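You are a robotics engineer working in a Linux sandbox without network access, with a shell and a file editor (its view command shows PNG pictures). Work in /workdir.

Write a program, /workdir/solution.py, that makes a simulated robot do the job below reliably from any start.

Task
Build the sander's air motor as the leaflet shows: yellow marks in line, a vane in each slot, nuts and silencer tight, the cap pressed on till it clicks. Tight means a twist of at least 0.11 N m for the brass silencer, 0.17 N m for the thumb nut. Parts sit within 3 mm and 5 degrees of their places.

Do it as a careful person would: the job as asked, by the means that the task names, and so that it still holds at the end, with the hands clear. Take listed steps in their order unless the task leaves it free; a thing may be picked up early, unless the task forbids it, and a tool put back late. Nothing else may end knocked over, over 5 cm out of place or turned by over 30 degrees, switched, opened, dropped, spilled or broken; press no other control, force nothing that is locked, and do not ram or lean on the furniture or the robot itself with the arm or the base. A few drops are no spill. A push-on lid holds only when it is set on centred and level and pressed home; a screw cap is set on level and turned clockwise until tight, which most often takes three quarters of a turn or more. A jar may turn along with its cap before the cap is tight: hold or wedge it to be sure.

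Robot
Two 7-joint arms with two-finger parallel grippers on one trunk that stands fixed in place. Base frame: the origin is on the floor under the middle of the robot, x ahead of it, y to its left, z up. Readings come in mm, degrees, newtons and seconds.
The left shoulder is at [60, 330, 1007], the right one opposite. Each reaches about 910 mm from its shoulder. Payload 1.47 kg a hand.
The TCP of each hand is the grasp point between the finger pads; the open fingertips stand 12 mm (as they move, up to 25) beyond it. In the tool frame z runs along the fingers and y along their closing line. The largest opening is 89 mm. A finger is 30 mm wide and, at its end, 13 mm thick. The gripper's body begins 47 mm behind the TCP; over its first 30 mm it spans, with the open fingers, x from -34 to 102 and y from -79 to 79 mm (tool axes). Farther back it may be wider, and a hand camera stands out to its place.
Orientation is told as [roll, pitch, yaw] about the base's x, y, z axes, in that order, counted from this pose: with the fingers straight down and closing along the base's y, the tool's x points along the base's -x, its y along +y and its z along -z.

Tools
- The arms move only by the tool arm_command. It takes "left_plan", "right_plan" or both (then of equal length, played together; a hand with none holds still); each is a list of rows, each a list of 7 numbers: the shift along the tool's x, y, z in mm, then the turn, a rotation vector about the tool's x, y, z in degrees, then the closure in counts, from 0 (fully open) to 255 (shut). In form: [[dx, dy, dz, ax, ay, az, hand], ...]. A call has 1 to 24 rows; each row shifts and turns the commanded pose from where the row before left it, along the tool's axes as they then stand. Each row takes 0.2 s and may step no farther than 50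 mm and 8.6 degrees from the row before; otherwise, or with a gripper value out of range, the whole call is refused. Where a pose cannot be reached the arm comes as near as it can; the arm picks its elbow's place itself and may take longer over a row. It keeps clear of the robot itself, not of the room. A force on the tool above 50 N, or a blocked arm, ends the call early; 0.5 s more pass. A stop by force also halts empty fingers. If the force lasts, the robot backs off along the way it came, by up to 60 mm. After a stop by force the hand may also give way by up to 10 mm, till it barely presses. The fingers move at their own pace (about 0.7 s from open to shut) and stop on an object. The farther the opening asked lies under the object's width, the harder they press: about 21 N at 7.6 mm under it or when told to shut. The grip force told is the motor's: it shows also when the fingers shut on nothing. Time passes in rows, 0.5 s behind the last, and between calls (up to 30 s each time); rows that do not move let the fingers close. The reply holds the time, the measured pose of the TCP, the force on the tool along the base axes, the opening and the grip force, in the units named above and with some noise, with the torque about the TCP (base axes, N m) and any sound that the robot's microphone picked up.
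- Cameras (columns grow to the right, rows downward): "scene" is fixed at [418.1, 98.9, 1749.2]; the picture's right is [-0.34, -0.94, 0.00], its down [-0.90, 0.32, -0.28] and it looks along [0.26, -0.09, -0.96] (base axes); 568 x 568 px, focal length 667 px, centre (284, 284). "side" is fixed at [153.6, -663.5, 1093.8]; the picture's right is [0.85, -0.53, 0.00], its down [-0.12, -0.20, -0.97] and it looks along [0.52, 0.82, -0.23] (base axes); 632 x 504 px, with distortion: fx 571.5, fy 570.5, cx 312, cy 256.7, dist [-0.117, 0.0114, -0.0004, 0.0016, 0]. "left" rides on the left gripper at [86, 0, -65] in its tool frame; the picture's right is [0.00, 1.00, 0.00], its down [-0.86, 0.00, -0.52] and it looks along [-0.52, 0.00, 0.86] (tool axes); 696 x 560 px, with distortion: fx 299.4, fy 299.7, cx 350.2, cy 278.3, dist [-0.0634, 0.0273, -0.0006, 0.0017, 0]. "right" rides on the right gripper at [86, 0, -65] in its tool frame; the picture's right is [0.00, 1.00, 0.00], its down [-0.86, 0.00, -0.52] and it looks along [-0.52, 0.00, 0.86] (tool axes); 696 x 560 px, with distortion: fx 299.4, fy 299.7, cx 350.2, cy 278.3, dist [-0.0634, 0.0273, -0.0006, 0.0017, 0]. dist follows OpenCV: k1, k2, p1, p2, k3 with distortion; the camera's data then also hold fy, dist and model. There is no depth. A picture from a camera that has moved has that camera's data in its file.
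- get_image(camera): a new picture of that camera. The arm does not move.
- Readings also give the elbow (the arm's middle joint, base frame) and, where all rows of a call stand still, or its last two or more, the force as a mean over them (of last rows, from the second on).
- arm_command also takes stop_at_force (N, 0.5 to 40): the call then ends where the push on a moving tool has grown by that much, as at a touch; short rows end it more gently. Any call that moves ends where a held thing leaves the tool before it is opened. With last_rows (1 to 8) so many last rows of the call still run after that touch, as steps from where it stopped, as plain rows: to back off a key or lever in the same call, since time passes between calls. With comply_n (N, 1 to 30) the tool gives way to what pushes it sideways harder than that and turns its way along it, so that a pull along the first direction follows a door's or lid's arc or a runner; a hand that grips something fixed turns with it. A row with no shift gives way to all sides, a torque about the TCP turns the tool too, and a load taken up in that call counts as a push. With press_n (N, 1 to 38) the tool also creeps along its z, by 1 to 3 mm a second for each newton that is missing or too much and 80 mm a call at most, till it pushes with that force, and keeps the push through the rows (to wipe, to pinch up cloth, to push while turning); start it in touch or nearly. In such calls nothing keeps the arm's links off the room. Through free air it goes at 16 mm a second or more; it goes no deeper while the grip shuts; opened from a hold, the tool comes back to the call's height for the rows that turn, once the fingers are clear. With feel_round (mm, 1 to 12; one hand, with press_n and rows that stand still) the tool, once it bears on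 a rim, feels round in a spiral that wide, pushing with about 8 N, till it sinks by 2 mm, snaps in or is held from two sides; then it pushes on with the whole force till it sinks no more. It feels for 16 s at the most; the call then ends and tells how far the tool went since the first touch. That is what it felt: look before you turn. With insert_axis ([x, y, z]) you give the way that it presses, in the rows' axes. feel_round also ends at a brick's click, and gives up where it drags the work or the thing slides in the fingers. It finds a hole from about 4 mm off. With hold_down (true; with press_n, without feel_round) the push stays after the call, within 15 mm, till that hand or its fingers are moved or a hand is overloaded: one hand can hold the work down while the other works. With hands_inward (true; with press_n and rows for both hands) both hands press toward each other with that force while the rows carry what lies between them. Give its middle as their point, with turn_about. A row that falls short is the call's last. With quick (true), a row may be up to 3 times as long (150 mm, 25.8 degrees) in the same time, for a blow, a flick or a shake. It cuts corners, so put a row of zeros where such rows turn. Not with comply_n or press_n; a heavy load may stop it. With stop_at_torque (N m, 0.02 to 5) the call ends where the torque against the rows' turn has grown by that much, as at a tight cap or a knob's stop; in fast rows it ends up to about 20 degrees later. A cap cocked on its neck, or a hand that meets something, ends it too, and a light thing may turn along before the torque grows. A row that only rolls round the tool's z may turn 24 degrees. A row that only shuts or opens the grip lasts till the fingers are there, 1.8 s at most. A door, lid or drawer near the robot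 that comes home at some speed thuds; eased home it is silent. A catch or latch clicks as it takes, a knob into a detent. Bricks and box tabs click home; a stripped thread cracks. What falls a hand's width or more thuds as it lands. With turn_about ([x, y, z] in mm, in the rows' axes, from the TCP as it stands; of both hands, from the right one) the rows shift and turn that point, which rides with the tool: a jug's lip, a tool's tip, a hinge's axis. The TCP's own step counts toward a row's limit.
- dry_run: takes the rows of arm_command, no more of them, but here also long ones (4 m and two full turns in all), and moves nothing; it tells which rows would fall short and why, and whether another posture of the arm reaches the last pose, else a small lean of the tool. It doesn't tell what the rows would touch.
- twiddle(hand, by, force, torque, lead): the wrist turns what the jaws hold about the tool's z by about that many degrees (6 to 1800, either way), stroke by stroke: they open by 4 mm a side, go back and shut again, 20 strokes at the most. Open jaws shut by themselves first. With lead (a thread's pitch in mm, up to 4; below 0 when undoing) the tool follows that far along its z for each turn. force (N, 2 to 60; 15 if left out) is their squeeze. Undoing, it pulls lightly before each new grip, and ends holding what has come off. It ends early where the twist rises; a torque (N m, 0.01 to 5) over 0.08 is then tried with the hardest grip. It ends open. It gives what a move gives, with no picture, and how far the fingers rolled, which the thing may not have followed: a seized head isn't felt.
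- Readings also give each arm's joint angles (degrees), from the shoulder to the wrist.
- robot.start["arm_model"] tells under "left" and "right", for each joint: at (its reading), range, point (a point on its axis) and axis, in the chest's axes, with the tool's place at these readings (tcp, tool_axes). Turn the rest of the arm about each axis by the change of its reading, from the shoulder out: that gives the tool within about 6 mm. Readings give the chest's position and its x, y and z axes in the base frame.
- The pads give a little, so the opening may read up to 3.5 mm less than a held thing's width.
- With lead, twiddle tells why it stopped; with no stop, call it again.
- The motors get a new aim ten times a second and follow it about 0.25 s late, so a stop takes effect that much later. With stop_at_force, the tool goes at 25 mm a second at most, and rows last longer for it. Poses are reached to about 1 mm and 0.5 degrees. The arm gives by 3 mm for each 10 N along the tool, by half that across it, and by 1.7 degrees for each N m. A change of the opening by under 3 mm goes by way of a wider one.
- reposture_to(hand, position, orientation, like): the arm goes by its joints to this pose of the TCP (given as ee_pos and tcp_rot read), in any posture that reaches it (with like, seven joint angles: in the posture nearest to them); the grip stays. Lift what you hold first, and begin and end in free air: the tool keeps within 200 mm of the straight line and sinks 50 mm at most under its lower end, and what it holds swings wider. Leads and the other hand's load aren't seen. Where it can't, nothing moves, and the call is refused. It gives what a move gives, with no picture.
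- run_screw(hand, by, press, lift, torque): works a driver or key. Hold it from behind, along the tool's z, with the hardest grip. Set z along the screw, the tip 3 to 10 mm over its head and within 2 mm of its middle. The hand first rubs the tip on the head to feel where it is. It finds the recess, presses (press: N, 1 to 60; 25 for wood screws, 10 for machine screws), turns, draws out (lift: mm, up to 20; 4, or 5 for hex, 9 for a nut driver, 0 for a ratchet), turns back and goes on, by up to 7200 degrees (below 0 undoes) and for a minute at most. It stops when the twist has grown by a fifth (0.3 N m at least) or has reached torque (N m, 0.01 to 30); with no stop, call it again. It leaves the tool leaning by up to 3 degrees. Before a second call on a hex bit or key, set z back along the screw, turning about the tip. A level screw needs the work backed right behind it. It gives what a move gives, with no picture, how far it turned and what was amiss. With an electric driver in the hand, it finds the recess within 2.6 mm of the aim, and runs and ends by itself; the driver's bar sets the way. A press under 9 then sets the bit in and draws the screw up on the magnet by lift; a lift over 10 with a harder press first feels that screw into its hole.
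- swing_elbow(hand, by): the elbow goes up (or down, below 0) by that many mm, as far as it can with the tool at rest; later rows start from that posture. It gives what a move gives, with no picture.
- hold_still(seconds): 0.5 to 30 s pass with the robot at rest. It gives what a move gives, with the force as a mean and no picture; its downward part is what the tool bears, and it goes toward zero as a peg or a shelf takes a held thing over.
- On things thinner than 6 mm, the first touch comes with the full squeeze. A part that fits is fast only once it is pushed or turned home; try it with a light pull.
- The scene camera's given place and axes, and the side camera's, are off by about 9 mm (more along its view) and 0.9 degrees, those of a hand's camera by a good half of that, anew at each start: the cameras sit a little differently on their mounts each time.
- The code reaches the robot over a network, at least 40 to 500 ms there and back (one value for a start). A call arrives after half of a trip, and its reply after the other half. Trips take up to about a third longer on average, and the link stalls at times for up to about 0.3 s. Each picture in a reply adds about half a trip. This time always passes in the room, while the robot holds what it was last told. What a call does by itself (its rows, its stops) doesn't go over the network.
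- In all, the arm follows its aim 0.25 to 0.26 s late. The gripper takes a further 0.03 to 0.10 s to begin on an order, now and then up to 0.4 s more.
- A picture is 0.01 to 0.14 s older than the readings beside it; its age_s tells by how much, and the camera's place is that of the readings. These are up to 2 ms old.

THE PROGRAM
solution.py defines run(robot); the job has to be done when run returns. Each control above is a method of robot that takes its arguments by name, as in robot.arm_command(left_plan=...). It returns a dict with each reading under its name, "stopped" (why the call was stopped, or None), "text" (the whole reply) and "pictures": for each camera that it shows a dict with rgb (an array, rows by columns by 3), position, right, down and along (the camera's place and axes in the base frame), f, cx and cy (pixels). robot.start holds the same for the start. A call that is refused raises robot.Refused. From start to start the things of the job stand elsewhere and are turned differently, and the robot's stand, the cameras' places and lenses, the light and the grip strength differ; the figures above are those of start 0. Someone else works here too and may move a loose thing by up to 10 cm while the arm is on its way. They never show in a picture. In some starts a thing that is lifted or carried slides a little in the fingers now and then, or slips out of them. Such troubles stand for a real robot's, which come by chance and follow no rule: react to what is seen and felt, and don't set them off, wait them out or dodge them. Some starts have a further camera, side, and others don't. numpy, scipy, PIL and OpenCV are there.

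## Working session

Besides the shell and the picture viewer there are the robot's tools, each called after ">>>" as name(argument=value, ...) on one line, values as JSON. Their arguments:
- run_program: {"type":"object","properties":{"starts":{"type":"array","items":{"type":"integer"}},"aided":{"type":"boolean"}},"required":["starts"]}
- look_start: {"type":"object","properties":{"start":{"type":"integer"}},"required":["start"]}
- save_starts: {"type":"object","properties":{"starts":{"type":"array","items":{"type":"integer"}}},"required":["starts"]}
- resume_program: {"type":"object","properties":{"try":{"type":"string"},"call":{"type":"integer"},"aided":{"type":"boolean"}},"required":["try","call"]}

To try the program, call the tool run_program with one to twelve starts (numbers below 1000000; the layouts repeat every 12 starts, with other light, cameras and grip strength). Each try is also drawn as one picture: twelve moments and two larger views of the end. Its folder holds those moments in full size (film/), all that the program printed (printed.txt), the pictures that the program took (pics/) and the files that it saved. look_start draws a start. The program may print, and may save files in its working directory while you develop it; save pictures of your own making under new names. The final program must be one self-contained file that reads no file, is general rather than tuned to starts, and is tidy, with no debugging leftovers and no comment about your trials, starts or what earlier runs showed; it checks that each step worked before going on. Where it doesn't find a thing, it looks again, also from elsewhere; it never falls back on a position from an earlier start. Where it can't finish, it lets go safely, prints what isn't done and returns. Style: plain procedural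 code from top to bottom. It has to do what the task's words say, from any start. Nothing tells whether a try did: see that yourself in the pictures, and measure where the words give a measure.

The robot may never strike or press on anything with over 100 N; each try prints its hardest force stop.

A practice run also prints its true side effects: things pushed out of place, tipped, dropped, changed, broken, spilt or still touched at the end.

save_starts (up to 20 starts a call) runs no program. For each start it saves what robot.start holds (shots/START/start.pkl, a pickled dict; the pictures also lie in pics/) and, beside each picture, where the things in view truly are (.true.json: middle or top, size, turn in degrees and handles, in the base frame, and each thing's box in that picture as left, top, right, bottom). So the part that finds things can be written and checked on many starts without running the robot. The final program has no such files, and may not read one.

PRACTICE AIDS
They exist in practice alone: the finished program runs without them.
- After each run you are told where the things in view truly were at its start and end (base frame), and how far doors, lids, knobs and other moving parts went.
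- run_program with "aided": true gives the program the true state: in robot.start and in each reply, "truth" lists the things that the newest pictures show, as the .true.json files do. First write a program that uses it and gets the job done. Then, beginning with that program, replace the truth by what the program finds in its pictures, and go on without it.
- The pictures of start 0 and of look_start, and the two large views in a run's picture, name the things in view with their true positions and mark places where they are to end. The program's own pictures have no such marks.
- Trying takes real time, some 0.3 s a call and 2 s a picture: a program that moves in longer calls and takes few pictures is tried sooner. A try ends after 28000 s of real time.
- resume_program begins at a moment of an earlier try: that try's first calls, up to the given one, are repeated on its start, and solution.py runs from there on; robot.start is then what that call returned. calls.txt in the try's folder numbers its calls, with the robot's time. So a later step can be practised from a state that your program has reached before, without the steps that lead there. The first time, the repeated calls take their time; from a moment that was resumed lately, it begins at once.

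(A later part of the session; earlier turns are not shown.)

>>> run_program(starts=[0,2,3,5,7,8,10,11], aided=true)

```text
start 0: the program ran to its end; ended at 1329 s after 428 calls; force stops 0; side effects: none; picture: runs/035_start0/film.png
truly, at the start (base frame, mm): ball bearing middle [556.0, 184.0, 745.0], turned -111.0 degrees; ball bearing middle [570.0, 269.0, 745.0], turned -127.0 degrees; slotted rotor middle [847.0, 190.0, 784.0], turned -95.0 degrees; motor cylinder middle [684.0, 273.0, 756.0], turned -123.0 degrees; rotor vane middle [545.0, -54.0, 764.0], turned 12.0 degrees; rotor vane middle [553.0, -91.0, 764.0], turned 12.0 degrees; rotor vane middle [561.0, -128.0, 764.0], turned 12.0 degrees; rotor vane middle [569.0, -165.0, 764.0], turned 12.0 degrees; rotor vane middle [577.0, -203.0, 764.0], turned 12.0 degrees; end plate middle [675.0, -140.0, 748.0], turned -101.0 degrees; thumb nut middle [824.0, -53.0, 749.0], turned -101.0 degrees; thumb nut middle [780.0, -192.0, 749.0], turned -123.0 degrees; dust cap middle [724.0, -268.0, 747.0], turned -59.0 degrees; brass silencer middle [842.0, 131.0, 786.0], turned -95.0 degrees; vane block middle [561.0, -128.0, 750.0], turned -78.0 degrees
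truly, at the end (base frame, mm): ball bearing middle [680.0, 59.0, 820.0], turned -113.0 degrees; ball bearing middle [680.0, 59.0, 773.0], turned -135.0 degrees; slotted rotor middle [680.0, 59.0, 790.0], turned 170.0 degrees; motor cylinder middle [680.0, 60.0, 794.0], turned -90.0 degrees; rotor vane middle [678.0, 74.0, 794.0], turned -81.0 degrees; rotor vane middle [665.0, 62.0, 794.0], turned -7.0 degrees; rotor vane middle [694.0, 67.0, 794.0], turned -153.0 degrees; rotor vane middle [673.0, 46.0, 794.0], turned 63.0 degrees; rotor vane middle [691.0, 48.0, 794.0], turned 135.0 degrees; end plate middle [680.0, 60.0, 818.0], turned -90.0 degrees; thumb nut middle [680.0, 105.0, 829.0], turned -116.0 degrees; thumb nut middle [680.0, 15.0, 829.0], turned -135.0 degrees; dust cap middle [680.0, 60.0, 827.0], turned -43.0 degrees; brass silencer middle [680.0, -34.0, 792.0], turned 109.0 degrees
ALL DONE

start 2: the program ran to its end; ended at 1112 s after 491 calls; force stops 0; side effects: none; picture: runs/035_start2/film.png
truly, at the start (base frame, mm): ball bearing middle [536.0, 222.0, 745.0], turned -104.0 degrees; ball bearing middle [625.0, 284.0, 745.0], turned -77.0 degrees; slotted rotor middle [782.0, 190.0, 784.0], turned -84.0 degrees; motor cylinder middle [738.0, 313.0, 756.0], turned -123.0 degrees; rotor vane middle [594.0, -159.0, 764.0], turned 1.0 degrees; rotor vane middle [595.0, -197.0, 764.0], turned 1.0 degrees; rotor vane middle [596.0, -235.0, 764.0], turned 1.0 degrees; rotor vane middle [597.0, -273.0, 764.0], turned 1.0 degrees; rotor vane middle [597.0, -311.0, 764.0], turned 1.0 degrees; end plate middle [700.0, -142.0, 748.0], turned -84.0 degrees; thumb nut middle [803.0, -11.0, 749.0], turned -67.0 degrees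; thumb nut middle [746.0, -236.0, 749.0], turned -69.0 degrees; dust cap middle [702.0, -315.0, 747.0], turned -82.0 degrees; brass silencer middle [788.0, 130.0, 786.0], turned -84.0 degrees; rotor block middle [785.0, 164.0, 756.0], turned -84.0 degrees
truly, at the end (base frame, mm): ball bearing middle [680.0, 59.0, 820.0], turned -113.0 degrees; ball bearing middle [680.0, 59.0, 773.0], turned -90.0 degrees; slotted rotor middle [680.0, 59.0, 790.0], turned -120.0 degrees; motor cylinder middle [680.0, 60.0, 794.0], turned -90.0 degrees; rotor vane middle [666.0, 62.0, 794.0], turned -10.0 degrees; rotor vane middle [672.0, 46.0, 794.0], turned 62.0 degrees; rotor vane middle [694.0, 65.0, 794.0], turned -155.0 degrees; rotor vane middle [690.0, 47.0, 794.0], turned 135.0 degrees; rotor vane middle [678.0, 74.0, 794.0], turned -82.0 degrees; end plate middle [680.0, 60.0, 818.0], turned 90.0 degrees; thumb nut middle [680.0, 105.0, 829.0], turned -80.0 degrees; thumb nut middle [680.0, 15.0, 829.0], turned -78.0 degrees; dust cap middle [680.0, 60.0, 829.0], turned -52.0 degrees; brass silencer middle [680.0, -34.0, 792.0], turned 47.0 degrees; vane block middle [595.0, -234.0, 750.0], turned -89.0 degrees
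ALL DONE

start 3: the program ran to its end; ended at 912 s after 411 calls; force stops 0; side effects: none; picture: runs/035_start3/film.png
truly, at the start (base frame, mm): ball bearing middle [612.0, 144.0, 745.0], turned -84.0 degrees; ball bearing middle [578.0, 236.0, 745.0], turned -97.0 degrees; slotted rotor middle [776.0, 294.0, 784.0], turned -58.0 degrees; motor cylinder middle [676.0, 310.0, 756.0], turned -83.0 degrees; rotor vane middle [553.0, -65.0, 764.0], turned 10.0 degrees; rotor vane middle [560.0, -102.0, 764.0], turned 10.0 degrees; rotor vane middle [566.0, -140.0, 764.0], turned 10.0 degrees; rotor vane middle [572.0, -177.0, 764.0], turned 10.0 degrees; rotor vane middle [578.0, -215.0, 764.0], turned 10.0 degrees; end plate middle [708.0, -167.0, 748.0], turned -75.0 degrees; thumb nut middle [786.0, -31.0, 749.0], turned -109.0 degrees; thumb nut middle [788.0, -205.0, 749.0], turned -82.0 degrees; dust cap middle [610.0, -297.0, 747.0], turned -94.0 degrees; brass silencer middle [807.0, 243.0, 786.0], turned -58.0 degrees; vane block middle [566.0, -140.0, 750.0], turned -80.0 degrees
truly, at the end (base frame, mm): ball bearing middle [680.0, 59.0, 820.0], turned -112.0 degrees; ball bearing middle [680.0, 59.0, 773.0], turned -113.0 degrees; slotted rotor middle [680.0, 59.0, 790.0], turned 21.0 degrees; motor cylinder middle [680.0, 60.0, 794.0], turned -90.0 degrees; rotor vane middle [694.0, 65.0, 794.0], turned -157.0 degrees; rotor vane middle [679.0, 74.0, 794.0], turned -85.0 degrees; rotor vane middle [666.0, 63.0, 794.0], turned -14.0 degrees; rotor vane middle [690.0, 47.0, 794.0], turned 130.0 degrees; rotor vane middle [671.0, 47.0, 794.0], turned 58.0 degrees; end plate middle [680.0, 60.0, 818.0], turned -90.0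 degrees; thumb nut middle [680.0, 105.0, 829.0], turned -125.0 degrees; thumb nut middle [680.0, 15.0, 829.0], turned -95.0 degrees; dust cap middle [680.0, 60.0, 827.0], turned -79.0 degrees; brass silencer middle [680.0, -34.0, 792.0], turned 96.0 degrees; vane block middle [565.0, -137.0, 750.0], turned -81.0 degrees
ALL DONE

start 5: the program ran to its end; ended at 1211 s after 511 calls; force stops 0; side effects: none; picture: runs/035_start5/film.png
truly, at the start (base frame, mm): ball bearing middle [529.0, 196.0, 745.0], turned -103.0 degrees; ball bearing middle [627.0, 330.0, 745.0], turned -53.0 degrees; slotted rotor middle [845.0, 211.0, 784.0], turned -129.0 degrees; motor cylinder middle [680.0, 226.0, 756.0], turned -107.0 degrees; rotor vane middle [535.0, -179.0, 764.0], turned 19.0 degrees; rotor vane middle [548.0, -215.0, 764.0], turned 19.0 degrees; rotor vane middle [560.0, -251.0, 764.0], turned 19.0 degrees; rotor vane middle [572.0, -287.0, 764.0], turned 19.0 degrees; rotor vane middle [584.0, -323.0, 764.0], turned 19.0 degrees; end plate middle [581.0, -64.0, 748.0], turned -57.0 degrees; thumb nut middle [814.0, -70.0, 749.0], turned -85.0 degrees; thumb nut middle [804.0, -198.0, 749.0], turned -56.0 degrees; dust cap middle [740.0, -322.0, 747.0], turned -86.0 degrees; brass silencer middle [808.0, 164.0, 786.0], turned -129.0 degrees; vane block middle [560.0, -251.0, 750.0], turned -71.0 degrees
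truly, at the end (base frame, mm): ball bearing middle [680.0, 60.0, 820.0], turned -113.0 degrees; ball bearing middle [679.0, 60.0, 773.0], turned -90.0 degrees; slotted rotor middle [680.0, 59.0, 790.0], turned 91.0 degrees; motor cylinder middle [680.0, 60.0, 794.0], turned -90.0 degrees; rotor vane middle [679.0, 74.0, 794.0], turned -88.0 degrees; rotor vane middle [671.0, 47.0, 794.0], turned 55.0 degrees; rotor vane middle [689.0, 47.0, 794.0], turned 130.0 degrees; rotor vane middle [666.0, 64.0, 794.0], turned -16.0 degrees; rotor vane middle [694.0, 65.0, 794.0], turned -160.0 degrees; end plate middle [680.0, 60.0, 818.0], turned 90.0 degrees; thumb nut middle [680.0, 105.0, 829.0], turned 76.0 degrees; thumb nut middle [680.0, 15.0, 829.0], turned -69.0 degrees; dust cap middle [680.0, 60.0, 827.0], turned -57.0 degrees; brass silencer middle [680.0, -34.0, 792.0], turned 10.0 degrees; vane block middle [560.0, -251.0, 750.0], turned -71.0 degrees
ALL DONE

start 7: the program ran to its end; ended at 1093 s after 687 calls; force stops 0; side effects: none; picture: runs/035_start7/film.png
truly, at the start (base frame, mm): ball bearing middle [708.0, 193.0, 745.0], turned -81.0 degrees; ball bearing middle [599.0, 299.0, 745.0], turned -96.0 degrees; slotted rotor middle [847.0, 149.0, 784.0], turned -97.0 degrees; motor cylinder middle [758.0, 304.0, 756.0], turned -118.0 degrees; rotor vane middle [602.0, -84.0, 764.0], turned 1.0 degrees; rotor vane middle [603.0, -122.0, 764.0], turned 1.0 degrees; rotor vane middle [604.0, -160.0, 764.0], turned 1.0 degrees; rotor vane middle [605.0, -198.0, 764.0], turned 1.0 degrees; rotor vane middle [605.0, -236.0, 764.0], turned 1.0 degrees; end plate middle [713.0, -130.0, 748.0], turned -74.0 degrees; thumb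 nut middle [846.0, -133.0, 749.0], turned -80.0 degrees; thumb nut middle [895.0, -128.0, 749.0], turned -85.0 degrees; dust cap middle [718.0, -245.0, 747.0], turned -97.0 degrees; brass silencer middle [840.0, 89.0, 786.0], turned -97.0 degrees; vane block middle [604.0, -160.0, 750.0], turned -89.0 degrees
truly, at the end (base frame, mm): ball bearing middle [708.0, 193.0, 745.0], turned -81.0 degrees; ball bearing middle [680.0, 60.0, 773.0], turned -112.0 degrees; slotted rotor middle [681.0, 60.0, 790.0], turned -131.0 degrees; motor cylinder middle [680.0, 60.0, 794.0], turned -90.0 degrees; rotor vane middle [602.0, -84.0, 764.0], turned 1.0 degrees; rotor vane middle [603.0, -122.0, 764.0], turned 1.0 degrees; rotor vane middle [498.0, -160.0, 756.0], turned 6.0 degrees; rotor vane middle [605.0, -198.0, 764.0], turned 1.0 degrees; rotor vane middle [667.0, 52.0, 821.0], turned 49.0 degrees; end plate middle [713.0, -130.0, 748.0], turned -74.0 degrees; thumb nut middle [846.0, -133.0, 749.0], turned -80.0 degrees; thumb nut middle [895.0, -128.0, 749.0], turned -85.0 degrees; dust cap middle [718.0, -245.0, 747.0], turned -97.0 degrees; brass silencer middle [840.0, 90.0, 786.0], turned -97.0 degrees; vane block middle [604.0, -160.0, 750.0], turned -89.0 degrees
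FAILED vane 2 Mishap('the vane could not be set upright')

start 8: the program ran to its end; ended at 572 s after 213 calls; force stops 0; side effects: motor rotor on the floor; picture: runs/035_start8/film.png
truly, at the start (base frame, mm): ball bearing middle [565.0, 102.0, 745.0], turned -98.0 degrees; ball bearing middle [556.0, 227.0, 745.0], turned -70.0 degrees; slotted rotor middle [853.0, 235.0, 784.0], turned -89.0 degrees; motor cylinder middle [706.0, 202.0, 756.0], turned -67.0 degrees; rotor vane middle [594.0, -127.0, 764.0], turned 1.0 degrees; rotor vane middle [595.0, -165.0, 764.0], turned 1.0 degrees; rotor vane middle [596.0, -203.0, 764.0], turned 1.0 degrees; rotor vane middle [597.0, -241.0, 764.0], turned 1.0 degrees; rotor vane middle [597.0, -279.0, 764.0], turned 1.0 degrees; end plate middle [822.0, -40.0, 748.0], turned -120.0 degrees; thumb nut middle [707.0, -89.0, 749.0], turned -75.0 degrees; thumb nut middle [702.0, -216.0, 749.0], turned -71.0 degrees; dust cap middle [688.0, -323.0, 747.0], turned -103.0 degrees; brass silencer middle [854.0, 175.0, 786.0], turned -89.0 degrees; vane block middle [596.0, -203.0, 750.0], turned -89.0 degrees
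truly, at the end (base frame, mm): ball bearing middle [680.0, 60.0, 773.0], turned -54.0 degrees; ball bearing middle [556.0, 227.0, 745.0], turned -70.0 degrees; slotted rotor middle [809.0, 51.0, 23.0], turned -144.0 degrees; motor cylinder middle [706.0, 202.0, 756.0], turned -67.0 degrees; rotor vane middle [594.0, -127.0, 764.0], turned 1.0 degrees; rotor vane middle [595.0, -165.0, 764.0], turned 1.0 degrees; rotor vane middle [596.0, -203.0, 764.0], turned 1.0 degrees; rotor vane middle [597.0, -241.0, 764.0], turned 1.0 degrees; rotor vane middle [597.0, -279.0, 764.0], turned 1.0 degrees; end plate middle [822.0, -40.0, 748.0], turned -120.0 degrees; thumb nut middle [707.0, -89.0, 749.0], turned -75.0 degrees; thumb nut middle [702.0, -216.0, 749.0], turned -71.0 degrees; dust cap middle [688.0, -323.0, 747.0], turned -103.0 degrees; brass silencer middle [854.0, 175.0, 786.0], turned -89.0 degrees; vane block middle [596.0, -203.0, 750.0], turned -89.0 degrees
FAILED rotor Trouble('the rotor is nowhere to be seen')

start 10: the program ran to its end; ended at 1285 s after 516 calls; force stops 0; side effects: none; picture: runs/035_start10/film.png
truly, at the start (base frame, mm): ball bearing middle [609.0, 208.0, 745.0], turned -99.0 degrees; ball bearing middle [578.0, 327.0, 745.0], turned -100.0 degrees; slotted rotor middle [779.0, 264.0, 784.0], turned -95.0 degrees; motor cylinder middle [651.0, 315.0, 756.0], turned -83.0 degrees; rotor vane middle [576.0, -114.0, 764.0], turned -14.0 degrees; rotor vane middle [566.0, -151.0, 764.0], turned -14.0 degrees; rotor vane middle [557.0, -188.0, 764.0], turned -14.0 degrees; rotor vane middle [547.0, -225.0, 764.0], turned -14.0 degrees; rotor vane middle [538.0, -262.0, 764.0], turned -14.0 degrees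; end plate middle [679.0, -150.0, 748.0], turned -99.0 degrees; thumb nut middle [816.0, -76.0, 749.0], turned -121.0 degrees; thumb nut middle [761.0, -184.0, 749.0], turned -88.0 degrees; dust cap middle [725.0, -329.0, 747.0], turned -83.0 degrees; brass silencer middle [773.0, 204.0, 786.0], turned -95.0 degrees; vane block middle [557.0, -188.0, 750.0], turned -104.0 degrees
truly, at the end (base frame, mm): ball bearing middle [680.0, 60.0, 773.0], turned -113.0 degrees; ball bearing middle [680.0, 60.0, 820.0], turned -127.0 degrees; slotted rotor middle [680.0, 59.0, 790.0], turned 95.0 degrees; motor cylinder middle [680.0, 60.0, 794.0], turned -90.0 degrees; rotor vane middle [679.0, 75.0, 794.0], turned -83.0 degrees; rotor vane middle [666.0, 63.0, 794.0], turned -14.0 degrees; rotor vane middle [672.0, 47.0, 794.0], turned 59.0 degrees; rotor vane middle [693.0, 65.0, 794.0], turned -157.0 degrees; rotor vane middle [690.0, 48.0, 794.0], turned 133.0 degrees; end plate middle [680.0, 60.0, 818.0], turned 90.0 degrees; thumb nut middle [680.0, 105.0, 829.0], turned -119.0 degrees; thumb nut middle [680.0, 15.0, 829.0], turned -90.0 degrees; dust cap middle [684.0, 46.0, 839.0], turned -61.0 degrees; brass silencer middle [773.0, 205.0, 786.0], turned -95.0 degrees; vane block middle [557.0, -188.0, 750.0], turned -104.0 degrees
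FAILED cap Mishap('the cap could not be gripped')

start 11: the program ran to its end; ended at 1012 s after 437 calls; force stops 0; side effects: none; picture: runs/035_start11/film.png
truly, at the start (base frame, mm): ball bearing middle [585.0, 155.0, 745.0], turned -72.0 degrees; ball bearing middle [609.0, 322.0, 745.0], turned -74.0 degrees; slotted rotor middle [828.0, 207.0, 784.0], turned -124.0 degrees; motor cylinder middle [670.0, 205.0, 756.0], turned -68.0 degrees; rotor vane middle [582.0, -132.0, 764.0], turned 8.0 degrees; rotor vane middle [587.0, -169.0, 764.0], turned 8.0 degrees; rotor vane middle [593.0, -207.0, 764.0], turned 8.0 degrees; rotor vane middle [598.0, -245.0, 764.0], turned 8.0 degrees; rotor vane middle [604.0, -282.0, 764.0], turned 8.0 degrees; end plate middle [687.0, -155.0, 748.0], turned -95.0 degrees; thumb nut middle [791.0, -114.0, 749.0], turned -122.0 degrees; thumb nut middle [779.0, -239.0, 749.0], turned -54.0 degrees; dust cap middle [708.0, -289.0, 747.0], turned -113.0 degrees; brass silencer middle [794.0, 157.0, 786.0], turned -124.0 degrees; vane block middle [593.0, -207.0, 750.0], turned -82.0 degrees
truly, at the end (base frame, mm): ball bearing middle [680.0, 60.0, 773.0], turned -69.0 degrees; ball bearing middle [680.0, 60.0, 820.0], turned -108.0 degrees; slotted rotor middle [679.0, 60.0, 790.0], turned 27.0 degrees; motor cylinder middle [680.0, 60.0, 794.0], turned -90.0 degrees; rotor vane middle [677.0, 74.0, 794.0], turned -78.0 degrees; rotor vane middle [665.0, 62.0, 794.0], turned -9.0 degrees; rotor vane middle [672.0, 46.0, 794.0], turned 66.0 degrees; rotor vane middle [691.0, 49.0, 794.0], turned 138.0 degrees; rotor vane middle [693.0, 67.0, 794.0], turned 29.0 degrees; end plate middle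 [680.0, 60.0, 818.0], turned -90.0 degrees; thumb nut middle [680.0, 105.0, 829.0], turned -135.0 degrees; thumb nut middle [680.0, 15.0, 829.0], turned -70.0 degrees; dust cap middle [680.0, 60.0, 827.0], turned -99.0 degrees; brass silencer middle [680.0, -34.0, 792.0], turned 30.0 degrees; vane block middle [593.0, -207.0, 750.0], turned -82.0 degrees
ALL DONE
```

```bash
cd /workdir; cat dev/sum.sh; bash dev/sum.sh runs/035_start7 | cut -c1-220 | tail -70
```

```text
#!/bin/bash
for d in "$@"; do echo "--- $d $(tail -1 $d/printed.txt | cut -c1-100)"; grep -E "CHAOS|trying again|fell short|touched on|not held|examined|Stopped|unwind|RADII|grasp.*cost [0-9]{2,} .*tilt [1-9]|not clear" $d/log.txt | sed -E 's/; trying again//; s/\] \[.*//; s/ +/ /g' | cut -c1-130; done
--- runs/035_start7 FAILED vane 2 Mishap('the vane could not be set upright')
 fell short 0 None [-0.78 2.92 4.19
 CHAOS late drop vane 5 [-0. 1.
vane 2: the vane could not be set upright
vane 2: the vane could not be set upright
vane 2: the vane could not be set upright
vane 2: the vane could not be set upright
vane 2: the vane could not be set upright
vane 2: the vane could not be set upright
vane 2: the vane could not be set upright
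Stopped: the vane could not be set upright. Not done: vane 2, vane 3, vane 4, vane 5, settling the vanes, end plate, upper bearing
```

```bash
cd /workdir; cat src/a_head.py src/g_steps.py
```

```text
"""Builds the sander's air motor: bearing, rotor, cylinder, five vanes, end plate,
bearing, two thumb nuts, dust cap and silencer, in the leaflet's order.

Lengths are in mm, angles in degrees, forces in N. A pose is a 4 x 4 matrix. A part's
own frame has its origin in the middle of its foot and z up.
"""
import contextlib

import cv2
import numpy as np
from scipy.spatial.transform import Rotation

HANDS = ("left", "right")
OTHER = {"left": "right", "right": "left"}
SIDE = {"left": 1, "right": -1}

# The housing's frame lies in its top face, on the motor's axis; the yellow mark is at -x.
BENCH_Z = 740.0
HOUSING_HEIGHT = 38.0
STUD_Y = (45.0, -45.0)
STUD_TOP = 51.0
PORT_Y = -93.8
ROTOR_Z, PLATE_Z, NUT_Z, CAP_Z, SILENCER_Z = -21.8, 32.0, 42.0, 42.0, -7.0  # the feet of seated parts
NUT_PITCH, SILENCER_PITCH = 1.0, 1.34
THREAD_START = 6.3  # how high over its seat a nut or the silencer rests before it is turned
NUT_TORQUE, SILENCER_TORQUE = 0.24, 0.17  # N m, with a margin over the 0.17 and 0.11 that count as tight
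VANE_PITCH = 38.3
ATTEMPTS = 8  # at each step
SEEN = 0.42  # the share of a part's edges that must show where it is believed to be

# What the program knows about the robot and the room; filled in as it goes.
state = {}


class Trouble(Exception):
    """A step cannot be done."""


class Mishap(Trouble):
    """An attempt at a step went wrong; another one may work."""


# ---------------------------------------------------------------- poses

def pose(place=(0, 0, 0), turn=(0, 0, 0)):
    """The pose with this origin and this rotation vector."""
    result = np.eye(4)
    result[:3, :3] = Rotation.from_rotvec(turn, degrees=True).as_matrix()
    result[:3, 3] = place
    return result


def upright(place, yaw=0.0):
    return pose(place, (0, 0, yaw))


def raised(frame, height):
    return pose((0, 0, height)) @ frame


def inverse(frame):
    return np.linalg.inv(frame)


def carry(frame, points):
    """Points of a frame, told in the frame that it stands in."""
    return np.asarray(points, float) @ frame[:3, :3].T + frame[:3, 3]


def turn_of(frame):
    return Rotation.from_matrix(frame[:3, :3]).as_rotvec(degrees=True)


def yaw_of(frame):
    return np.degrees(np.arctan2(frame[1, 0] - frame[0, 1], frame[0, 0] + frame[1, 1]))


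def tilt_of(frame):
    return np.degrees(np.arccos(np.clip(frame[..., 2, 2], -1, 1)))


def stands(frame):
    return tilt_of(frame) < 8


def gap(a, b):
    """The distance between two poses, seen from above."""
    return np.linalg.norm(a[..., :2, 3] - b[..., :2, 3], axis=-1)


def wrap(angle, period=360.0):
    return (angle + period / 2) % period - period / 2


FINGERS_DOWN = pose(turn=(0, 180, 0))



# ---------------------------------------------------------------- the steps

def find_housing():
    """The housing's rough pose, and the overhead view that shows it."""
    for hand in HANDS:
        park(hand)
    view = look("scene")
    state["leaflet"] = spot_leaflet(view)
    score, guess = spot(view, "housing")[0]
    show(f"housing {score:.2f}", guess)  # dbg
    if score < GOOD_SCORE["housing"]:
        raise Mishap("the housing is not to be seen")
    return raised(guess, HOUSING_HEIGHT), view


def get_ready():
    guess, view = find_housing()
    for hand in ("right", "left"):
        calibrate(hand, guess)
    housing = state["things"]["housing"] = state["housing"]["left"]
    state["bench"] = np.mean([state["housing"][hand][2, 3] for hand in HANDS]) - HOUSING_HEIGHT
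    rough = search(view, "housing", guess, shifts(guess, 4, 1.0, range(-2, 3)))
    shown, _ = fit([view], "housing", rough, (15, 15, 25, 1, 1, 2), reaches=(4, 3, 2, 1.5, 1.5))
    state["mount error"]["scene"] = inverse(view["eye"]) @ housing @ inverse(shown) @ view["eye"]
    view = next(overviews())
    state["leaflet"] = spot_leaflet(view)
    survey(view, LOOSE)


def fit_bearing(height):
    hand, place = fetch("bearing", spun(pose((0, 0, height + 7.8))), 2)
    place = raised(place, -7.8)
    lower(hand, state["housing"][hand] @ place, 10, 6.8, 8.3)
    lost, name = not holding(hand), release(hand)
    if lost:
        check_seat(name, place)
    for newtons in (15, 25, 35):
        felt = press((0, 0, height + 10), newtons)
        if felt < 1.5:
            break
    check_seat(name, place)
    if felt > 2.5:
        mislay(name, state["things"][name])
        raise Mishap("the bearing does not go home")


def fit_rotor():
    hand, place = fetch("rotor", spun(pose((0, 0, ROTOR_Z))), 22)
    lower(hand, state["housing"][hand] @ place, 22, -3, 9)
    state["rotor yaw"] = yaw_of(check_seat(release(hand), place))


def fit_cylinder():
    hand, place = fetch("cylinder", [pose()], 52)
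    lower(hand, state["housing"][hand] @ place, 52, -3, 12)
    check_seat(release(hand), place)
    if not count_vanes(0):
        raise Trouble("the rotor's slots cannot be made out")


def fit_vane():
    """A vane goes in where the bore is a little wider than it needs. It then swings the rotor on,
    which brings the next slot there, and is let go where the bore keeps it deep in its slot."""
    empty = state["empty slots"]
    angle = ((state["rotor yaw"] + 72 * empty - 165) % 360).min() + 165
    hand, place = fetch("vane", spun(slot(angle), 180), 17.5, ["right"])
    facing, housing = inverse(slot(angle)) @ place, state["housing"][hand]
    rotor, share = measure(look(hand), "slots", housing @ upright((0, 0, ROTOR_Z), angle), 1)
    show(f"  rotor {share:.2f} for {angle:.1f}", inverse(housing) @ rotor)  # dbg
    if share > SEEN:
        angle += wrap(yaw_of(inverse(housing) @ rotor) - angle, 72)
        housing = upright(np.r_[(rotor[:2, 3] + housing[:2, 3]) / 2, housing[2, 3]], yaw_of(housing))
    lower(hand, housing @ slot(angle) @ facing, 17.5, 0, 7, 4)
    if holding(hand):
        grip = facing @ inverse(state["held"][hand]["pose"])
        follow(hand, [housing @ slot(*at) @ grip for at in np.linspace((angle, 14.2), (156, 13.4), 12)[1:]])
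        print("  swung", force(hand))  # dbg
    name = release(hand)
    if not count_vanes(6 - len(empty)):
        mislay(name, housing)
        raise Mishap("the vane is not in its slot")


def settle_vanes():
    """Turns the rotor by its shaft, leaning it toward the narrow side of the bore, which pushes
    the vanes home that have crept outward."""
    for _ in range(4):
        hand = reach_round((0, 0, ROTOR_Z), 59, 12)
        set_fingers(hand, 4)
        move(hand, pose(-1.5 * state["housing"][hand][:3, 0]) @ state["aim"][hand])
        stroke(hand, 12, 216 + wrap(state["rotor yaw"] - 156, 72), 0)
        set_fingers(hand, 20)
        lift(hand, 30)
        radius = outermost_vane(hand)
        if not count_vanes(5):
            raise Trouble("not every slot holds a vane")
        if radius < 16.05:
            break


def fit_plate():
    hand, place = fetch("plate", spun(pose((0, 0, PLATE_Z)), 180), 19)
    lower(hand, state["housing"][hand] @ place, 19, -3, 10)
    check_seat(release(hand), place)


def set_on_thread(kind, feet, entry):
    """Sets a nut or the silencer on one of some threads, given by where its foot is to end."""
    hand, place = fetch(kind, [frame for foot in feet for frame in spun(pose(foot) @ pose((0, 0, 4)))], entry - 4)
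    place = raised(place, -4)
    seat = state["housing"][hand] @ place
    for _ in range(3):
        lower(hand, seat, entry, 0, entry + 8, 4)
        if not holding(hand) or gap(tool(hand) @ state["held"][hand]["pose"], seat) < 2:
            break
    if holding(hand):
        feel_in(hand)
        show("  felt", inverse(state["housing"][hand] @ place) @ tool(hand) @ state["held"][hand]["pose"])  # dbg
    check_seat(release(hand), raised(place, THREAD_START))


def set_nut():
    seated = [state["things"][name] for name in state["taken"] if kind_of(name) == "nut"]
    free = [y for y in STUD_Y if all(gap(nut, state["things"]["housing"] @ pose((0, y, 0))) > 10 for nut in seated)]
    set_on_thread("nut", [(0, y, NUT_Z) for y in free], 12)


def tighten_nut(y):
    """Quick strokes run the nut nearly down; the last turn and the twist are done with the hardest grip."""
    width, height = GRIPS["nut"][0], THREAD_START
    for _ in range(3):
        hand = reach_round((0, y, NUT_Z + max(0, height)), 8.5, width)
        for _ in range(max(1, int((height - 1) / NUT_PITCH * 360 / 264))):
            if stroke(hand, width, 264, NUT_PITCH):
                set_fingers(hand, 0)
                for _ in range(3):
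                    twist(hand, -24)
                set_fingers(hand, width + 8)
                break
        for _ in range(3):
            stopped = command("twiddle", hand=hand, by=720, lead=NUT_PITCH, torque=NUT_TORQUE)["stopped"] or ""
            told(state["reading"])  # dbg
            resume_aim(hand)
            if stopped:
                break
        set_fingers(hand, width + 8)
        lift(hand, 30)
        height = press((0, y, NUT_Z + 18))
        if "torque" in stopped and abs(height) < 2:
            return
    raise Trouble("the nut does not get tight")


def fit_cap():
    """The cap is on when it has clicked and has not popped off since."""
    state["heard"] = ""
    hand, place = fetch("cap", spun(pose((0, 0, CAP_Z + 1))), 6)
    lower(hand, state["housing"][hand] @ place, 6, -2, 1.5, 5)
    check_seat(release(hand), place)
    for newtons in (15, 25, 35):
        press((0, 0, CAP_Z + 14.7), newtons)
        if max(state["heard"].rfind(sound) for sound in ("snap", "click")) > state["heard"].rfind("pop"):
            return
    raise Trouble("the cap did not click")


def set_silencer():
    set_on_thread("silencer", [(0, PORT_Y, SILENCER_Z)], 10)


def tighten_silencer():
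    """Quarter turns keep the pads on the silencer's flats; the last one goes in small steps, by feel."""
    width, height = GRIPS["silencer"][0], THREAD_START
    for _ in range(3):
        hand = reach_round((0, PORT_Y, SILENCER_Z + max(0, height)), 10, width, -45)
        first_yaw, torque = yaw_and_lean(state["aim"][hand])[0], 0
        for _ in range(int(height / SILENCER_PITCH * 4) + 4):
            if stroke(hand, width, 90, SILENCER_PITCH):
                break
        for _ in range(4):
            set_fingers(hand, 0)
            while torque < SILENCER_TORQUE and wrap(first_yaw - yaw_and_lean(state["aim"][hand])[0]) < 92:
                torque = twist(hand, 4)
                print("  twist", torque, opening(hand), force(hand))  # dbg
            set_fingers(hand, width + 8)
            if torque >= SILENCER_TORQUE:
                break
            move(hand, state["aim"][hand] @ upright((0, 0, 0), -90))
        lift(hand, 45)
        height = press((0, PORT_Y, SILENCER_Z + 42))
        if torque >= SILENCER_TORQUE and abs(height) < 2:
            return
    raise Trouble("the silencer does not get tight")


STEPS = [
    ("finding the housing", get_ready),
    ("lower bearing", fit_bearing, -10),
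    ("rotor", fit_rotor),
    ("cylinder", fit_cylinder),
    *[(f"vane {k + 1}", fit_vane) for k in range(5)],
    ("settling the vanes", settle_vanes),
    ("end plate", fit_plate),
    ("upper bearing", fit_bearing, PLATE_Z + 5),
    *[(f"nut {k + 1}", set_nut) for k in range(2)],
    *[(f"tightening nut {k + 1}", tighten_nut, y) for k, y in enumerate(STUD_Y)],
    ("cap", fit_cap),
    ("silencer", set_silencer),
    ("tightening the silencer", tighten_silencer),
]


def persist(title, step, *arguments):
    """Does a step, and after a mishap frees the hands and begins it anew."""
    for attempt in range(1, ATTEMPTS + 1):
        try:
            for hand in list(state["held"]):
                put_back(hand)
            return step(*arguments)
        except Mishap as mishap:
            if attempt == ATTEMPTS:
                raise
            print(f"{title}: {mishap}; trying again")
            for hand in HANDS:
                resume_aim(hand)


def clear_hands():
    for hand in HANDS:
        park(hand)


def run(robot):
    begin(robot)
    for done, step in enumerate(STEPS):
        try:
            persist(*step)
        except Trouble as trouble:
            print(f"Stopped: {trouble}. Not done: {', '.join(title for title, *_ in STEPS[done:])}.")
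            break
    else:
        print("The air motor is built.")
    try:
        persist("clearing the hands", clear_hands)
    except Trouble as trouble:
        print(f"The hands are not clear: {trouble}.")
```

```bash
cd /workdir; cat src/f_handle.py
```

```text
# ---------------------------------------------------------------- taking and placing

def spun(frame, period=15):
    return [frame @ upright((0, 0, 0), yaw) for yaw in range(0, 360, period)]


def sight(plan):
    """Goes over an upright part and measures where it stands. Gives the plan anew for that place, or None."""
    hand, name = plan["hand"], plan["name"]
    travel(hand, raised(state["things"][name] @ plan["grip"], 40), min(89, GRIPS[kind_of(name)][0] + 30))
    part, share = measure(look(hand), kind_of(name), state["things"][name])
    show(f"  {name} seen {share:.2f} off {gap(part, state['things'][name]):.1f}", part)  # dbg
    if share < SEEN:
        miss(name)
    if kind_of(name) in STANDS_IN:
        state["missed"].discard(name)
    state["things"][name] = part
    return best_grasp(hand, name, *plan["targets"])


def grasp(plan):
    """Takes a part as planned and lifts it. The fingertips feel for what a flat part lies on."""
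    hand, name, width, grip = plan["hand"], plan["name"], plan["width"], plan["grip"]
    kind, part = kind_of(name), state["things"][name]
    goal = part @ grip
    print(f"  grasp {name} {hand} w {width} cost {plan['cost']:.0f} lean {180 - tilt_of(goal):.0f} droop {droop(hand, goal):.2f} roll {roll(hand, goal):.0f} -> lean {180 - tilt_of(plan['target'] @ grip):.0f} droop {droop(hand, plan['target'] @ grip):.2f} roll {roll(hand, plan['target'] @ grip):.0f} tilt {tilt_of(plan['target']):.0f} at", plan['target'][:3, 3].round())  # dbg
    travel(hand, raised(goal, 24), width + plan["gape"])
    flat = carry(goal, hand_points(width))[:, 2].min() < lowest(kind, part) + 1 and not stands(part)
    descend(hand, raised(goal, -2.5 * flat), 1.5 if flat else 4, 3 if flat else 6)
    if tool(hand)[2, 3] > goal[2, 3] + 2.5 or not arrived(hand, goal):
        print("  touched on the way down", tool(hand)[2, 3] - goal[2, 3], force(hand))  # dbg
        state["barred"][hand].append(goal)
        lift(hand, 30)
        miss(name)
    print("  down", tool(hand)[:3, 3] - goal[:3, 3], force(hand), state["reading"][hand + "_joint angles"])  # dbg
    set_fingers(hand, 0)
    in_hand = inverse(tool(hand)) @ part
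    in_hand[1, 3] = inverse(grip)[1, 3]
    if kind == "vane" and stands(part):
        in_hand[:3, :3] = inverse(grip)[:3, :3]
    state["held"][hand] = {"name": name, "width": width, "pose": in_hand, "origin": part}
    if not holding(hand):
        print("  not held", opening(hand))  # dbg
        del state["held"][hand]
        set_fingers(hand, max(width, opening(hand)) + plan["gape"])
        lift(hand, 30)
        miss(name)
    state["taken"].add(name)
    del state["things"][name]
    lift(hand, 30)
    check_hold(hand)


def release(hand):
    """Opens the fingers and draws them up. Gives the name of the part that they held."""
    look(hand)  # dbg
    held = state["held"].pop(hand)
    set_fingers(hand, held["width"] + 8)
    lift(hand, 30)
    return held["name"]


def downward(hand):
    """The way down, in the tool's axes."""
    return (-tool(hand)[2, :3]).tolist()


def feel_in(hand, width=3):
    """Feels round with the held part, which rests on something, till it sinks or is held from two sides."""
    follow(hand, [state["aim"][hand]] * 3, press_n=8, feel_round=width, insert_axis=downward(hand))
    told(state["reading"])  # dbg


def set_down(hand, place, hover, into_block=False):
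    """Lowers the held part onto the bench or into its block, and lets go of it."""
    goal = place @ inverse(state["held"][hand]["pose"])
    travel(hand, raised(goal, hover))
    descend(hand, raised(goal, -3), 1.5, 3)
    if into_block and tool(hand)[2, 3] > goal[2, 3] + 8 and holding(hand):
        feel_in(hand, 5)
        descend(hand, raised(state["aim"][hand], goal[2, 3] - state["aim"][hand][2, 3]), 1.5, 3)
    print("  set down", tool(hand)[:3, 3] - goal[:3, 3], force(hand), state["reading"][hand + "_joint angles"])  # dbg
    lift(hand, 0.8)
    name = release(hand)
    if into_block or stands(place) and name not in state["strayed"]:
        state["taken"].discard(name)
        state["things"][name] = place
    else:
        mislay(name, place)


def put_back(hand):
    """Frees a hand after a mishap: what it still holds goes back to where it came from. A part
    lost over its block may have dropped back in, so it is looked for there first."""
    held = state["held"][hand]
    name = held["name"]
    from_block = kind_of(name) in STANDS_IN and name not in state["strayed"]
    set_fingers(hand, 0)
    if opening(hand) > 1:
        look(hand)  # dbg
        held["width"] = opening(hand)
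        set_down(hand, held["origin"], 45, from_block)
        return
    del state["held"][hand]
    if from_block and gap(tool(hand), held["origin"]) < 150:
        state["taken"].discard(name)
        state["missed"].add(name)
        state["things"][name] = held["origin"]
    else:
        mislay(name, tool(hand))


def drag(plan):
    """Drags a part that no grip can get at into the open."""
    hand, name, start = plan["hand"], plan["name"], plan["start"]
    part = state["things"][name]
    park(OTHER[hand])
    travel(hand, raised(start, 15), 0)
    descend(hand, raised(start, lowest(kind_of(name), part) + 1 - carry(start, hand_points(0))[:, 2].min()), 1.5, 4)
    print("  drag", name, hand, plan["way"], "lean", 180 - tilt_of(start), tool(hand)[2, 3] - start[2, 3], force(hand))  # dbg
    aim = state["aim"][hand]
    follow(hand, [aim] * 6 + line(hand, aim, pose(plan["way"]) @ aim, 5), press_n=5, insert_axis=downward(hand))
    print("  dragged", tool(hand)[:3, 3] - start[:3, 3], force(hand))  # dbg
    lift(hand, 30)
    mislay(name, pose(plan["way"]) @ part)


def bring(hand, place):
    """Carries the held part to a pose over its seat. A part that is lost right there may have
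    dropped in by itself, so the step goes on and looks at the seat."""
    goal = place @ inverse(state["held"][hand]["pose"])
    try:
        travel(hand, goal)
    except Mishap:
        if opening(hand) > 1 or gap(tool(hand), goal) > 25:
            raise


def next_plan(kind, targets, hands):
    """What to do next with a part of a kind, strays first: to take it to one of the targets, else to
    set it down in a better way, else to drag it into the open. None if nothing can be done."""
    def direct(names):
        return easiest(best_grasp(hand, name, targets, 0) for name in names for hand in hands)

    def aside(names):
        return easiest(best_grasp(hand, name, *resting_places(hand, name, hands)) for name in names for hand in HANDS)

    odd = [name for name in loose(kind) if name in {*state["strayed"], *state["missed"]}]
    others = [name for name in loose(kind) if name not in odd]
    drags = (best_drag(hand, name) for name in odd if name in state["strayed"] for hand in HANDS)
    return direct(odd) or aside(odd) or direct(others) or easiest(drags) or aside(others)


def fetch(kind, places, entry, hands=HANDS):
    """Takes a part of a kind and brings it over one of some places of the housing's frame, higher
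    than its entry height. Gives the hand and that place."""
    targets = state["things"]["housing"] @ np.array(places)
    for _ in range(6):
        find(kind)
        plan = next_plan(kind, targets, hands)
        if not plan:
            miss(loose(kind)[0])
        if "way" in plan:
            drag(plan)
            continue
        hand = plan["hand"]
        park(OTHER[hand])
        if stands(state["things"][plan["name"]]):
            plan = sight(plan)
            if not plan:
                continue
        grasp(plan)
        if plan["targets"][0] is targets:
            place = inverse(state["things"]["housing"]) @ plan["target"]
            bring(hand, raised(state["housing"][hand] @ place, entry + 10))
            look(hand)  # dbg
            return hand, place
        set_down(hand, plan["target"], 15)
    raise Mishap(f"the {kind} could not be set upright")


NUDGES = [(0, 0), (0, 0), (0, 0.7), (0, -0.7), (0.8, 0), (-0.8, 0), (0, 0), (0.7, 1.2), (-0.7, -1.2), (-0.7, 1.2), (0.7, -1.2)]


def lower(hand, seat, entry, end, enough, limit=7.0):
    """Lowers the held part from above its entry height to its end height, or till it rests lower
    than enough. Wherever it lands on an edge it tries a little aside, and at last it feels round."""
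    if not holding(hand):
        return
    in_hand, height = state["held"][hand]["pose"], entry + 7
    for nudge in NUDGES + [None]:
        if nudge:
            goal = seat @ pose((*nudge, 0)) @ inverse(in_hand)
            for _ in range(3):
                move(hand, raised(goal, height + 2.5))
                if gap(tool(hand), goal) < 1.3:
                    break
        else:
            feel_in(hand, 5)
            goal[:2, 3] = state["aim"][hand][:2, 3]
        if holding(hand):
            descend(hand, raised(goal, end), limit / 3, limit)
        height = (tool(hand) @ in_hand)[2, 3] - seat[2, 3]
        show(f"  lower {nudge} F {force(hand)}", inverse(seat) @ tool(hand) @ in_hand)  # dbg
        if height < enough or not holding(hand):
            return
    raise Mishap(f"the {kind_of(state['held'][hand]['name'])} does not go in")


def press(place, newtons=0, hands=HANDS):
    """Touches a spot of the housing's frame with shut fingertips, and presses on it if asked.
    Gives the height over that spot at which it was felt in the end."""
    options = []
    for hand in hands:
        aim = state["aim"][hand]
        point = carry(state["housing"][hand], place) + (0, 0, fingertip(0))
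        frames = np.array([hand_pose(point, yaw) for yaw in yaw_and_lean(aim)[0] + np.arange(0, 360, 15)])
        costs = (strain(hand, frames) + 0.05 * roll_between(hand, frames, aim) + 0.1 * gap(frames, aim)
                 + 10 * np.maximum(0, 7 - clearance(raised(frames, 7), 0)))
        options.append((costs.min(), hand, frames[costs.argmin()]))
    _, hand, goal = min(options, key=lambda option: option[0])
    park(OTHER[hand])
    travel(hand, raised(goal, 14), 0)
    touched = descend(hand, raised(goal, -5), 2, 4)
    print("  touch", hand, tool(hand)[2, 3] - goal[2, 3], force(hand))  # dbg
    if touched and newtons:
        follow(hand, [state["aim"][hand]] * 10, press_n=newtons)
        print("  pressed", tool(hand)[2, 3] - goal[2, 3], force(hand), state["heard"][-8:])  # dbg
    height = tool(hand)[2, 3] - goal[2, 3]
    move(hand, raised(goal, 35), 10)
    return height


def views_of(place):
    """Views of a spot of the housing's frame, each with the housing's pose for it: first by the
    hand that is there, then from all sides."""
    point = state["things"]["housing"] @ place
    hand = min(HANDS, key=lambda h: gap(state["aim"][h], point))
    yield look(hand), state["housing"][hand]
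    for view in look_round(point[:3, 3]):
        yield view, state["housing"][view["hand"]]


def check_seat(name, place):
    """Makes sure by eye that a part sits at its place in the housing's frame. Gives its pose there."""
    kind = kind_of(name)
    state["things"][name] = state["things"]["housing"] @ place
    for view, housing in views_of(place):
        found, share = measure(view, kind, housing @ place, 2)
        show(f"  {kind} seated {share:.2f}", inverse(housing @ place) @ found)  # dbg
        if share > 0.35 and gap(found, housing @ place) < 2.5:
            return inverse(housing) @ found
    mislay(name, state["things"][name])
    raise Mishap(f"the {kind} does not sit at its place")


def slot(angle, radius=14.2, z=14.5):
    """A vane's pose over the rotor's slot at an angle, in the housing's frame."""
    return upright((0, 0, z), angle) @ pose((radius, 0, 0))


def slot_fill(view, spoke):
    """How far a slot shows a vane: brown along it, but not beside it as under a vane that lies on top."""
    lines = np.linspace([(11, y, 31) for y in (0, 5, -5)], [(18, y, 31) for y in (0, 5, -5)], 8)
    along, *beside = materials(colours(view, pixels(view, carry(spoke, lines))))["brown"].mean(0)
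    return along - max(beside)


def count_vanes(expected):
    """Looks which slots of the rotor are empty. Tells whether as many as expected hold a vane."""
    fill = np.zeros(5)
    for view, housing in views_of(pose()):
        rotor, share = measure(view, "slots", housing @ upright((0, 0, ROTOR_Z), state["rotor yaw"]), 1)
        if share < SEEN:
            continue
        state["rotor yaw"] = yaw_of(inverse(housing) @ rotor)
        angles = state["rotor yaw"] + 72 * np.arange(5)
        fill = np.maximum(fill, [slot_fill(view, housing @ slot(angle, 0, 0)) for angle in angles])
        print("  slots", round(share, 2), angles.round() % 360, fill)  # dbg
        state["empty slots"] = np.flatnonzero(fill < 0.4)
        taken = [name for name in state["taken"] if kind_of(name) == "vane"]
        for name, angle in zip(taken, angles[fill >= 0.4]):
            state["things"][name] = state["things"]["housing"] @ slot(angle, z=0.3)
        if len(state["empty slots"]) == 5 - expected:
            return True
    return False


def outermost_vane(hand):
    """How far from the rotor's axis the vanes on the bore's wide side stand, at the most."""
    view, housing = look(hand), state["housing"][hand]
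    rotor, _ = measure(view, "slots", housing @ pose((0, 0, ROTOR_Z)), 1)
    radii = np.arange(15, 26, 0.1)
    spokes = [rotor @ upright((0, 0, 31.3 - ROTOR_Z), angle) for angle in range(0, 360, 72)]
    tops = [carry(spoke, radii[:, None] * (1, 0, 0)) for spoke in spokes if abs(yaw_of(inverse(housing) @ spoke)) < 90]
    brown = colours(view, pixels(view, np.array(tops)), cv2.INTER_CUBIC) @ (1, 0, -1)
    on_vane = brown >= 0.62 * np.maximum(brown.max(1, keepdims=True), 30)
    print("  ends", (radii * on_vane).max(1) - 5.7)  # dbg
    return (radii * on_vane).max() - 5.7


# ---------------------------------------------------------------- turning things tight

def reach_round(foot, height, width, yaw=None):
    """Sets the open fingers of the better hand upright round a part that stands at a spot of the
    housing's frame, with their tips at a height over its foot. Gives the hand."""
    goals = {}
    for hand in HANDS:
        point = carry(state["housing"][hand], foot) + (0, 0, height + fingertip(width))
        ahead = bearing_of(hand, pose(point)) - 45 if yaw is None else yaw_of(state["housing"][hand]) + yaw
        goals[hand] = hand_pose(point, ahead)
    hand = min(HANDS, key=lambda h: stretch(h, goals[h]))
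    park(OTHER[hand])
    travel(hand, raised(goals[hand], 25), width + 10)
    if descend(hand, goals[hand], 3, 5):
        lift(hand, 30)
        raise Mishap("the fingers do not get round the part")
    return hand


def stroke(hand, width, angle, pitch):
    """Grips, turns clockwise, opens and turns back. Tells whether the twist rose on the way;
    the hand then stays where that happened."""
    count = int(np.ceil(abs(angle) / 24))
    step = angle / count
    ask_opening(hand, width - 8)
    shut = state["closure"][hand]
    ask_opening(hand, width + 8)
    wide = state["closure"][hand]
    rows = ([[0, 0, 0, 0, 0, 0, shut]] + [[0, 0, pitch * step / 360, 0, 0, step, shut]] * count
            + [[0, 0, 0, 0, 0, 0, wide]] + [[0, 0, 0, 0, 0, -step, wide]] * count)
    stopped = command("arm_command", **{hand + "_plan": rows}, stop_at_torque=0.1)["stopped"]
    if stopped:
        print("  stroke", stopped)  # dbg
        resume_aim(hand)
    else:
        state["aim"][hand] = raised(state["aim"][hand], -pitch * angle / 360)
    return bool(stopped)


def twist(hand, angle):
    """Rolls the hand clockwise by a small angle and gives the torque that then resists it."""
    rows = [[0, 0, 0, 0, 0, turn, state["closure"][hand]] for turn in (angle, 0, 0)]
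    command("arm_command", **{hand + "_plan": rows})
    state["aim"][hand] = state["aim"][hand] @ upright((0, 0, 0), angle)
    return state["reading"][hand + "_wrist_torque"][2]
```

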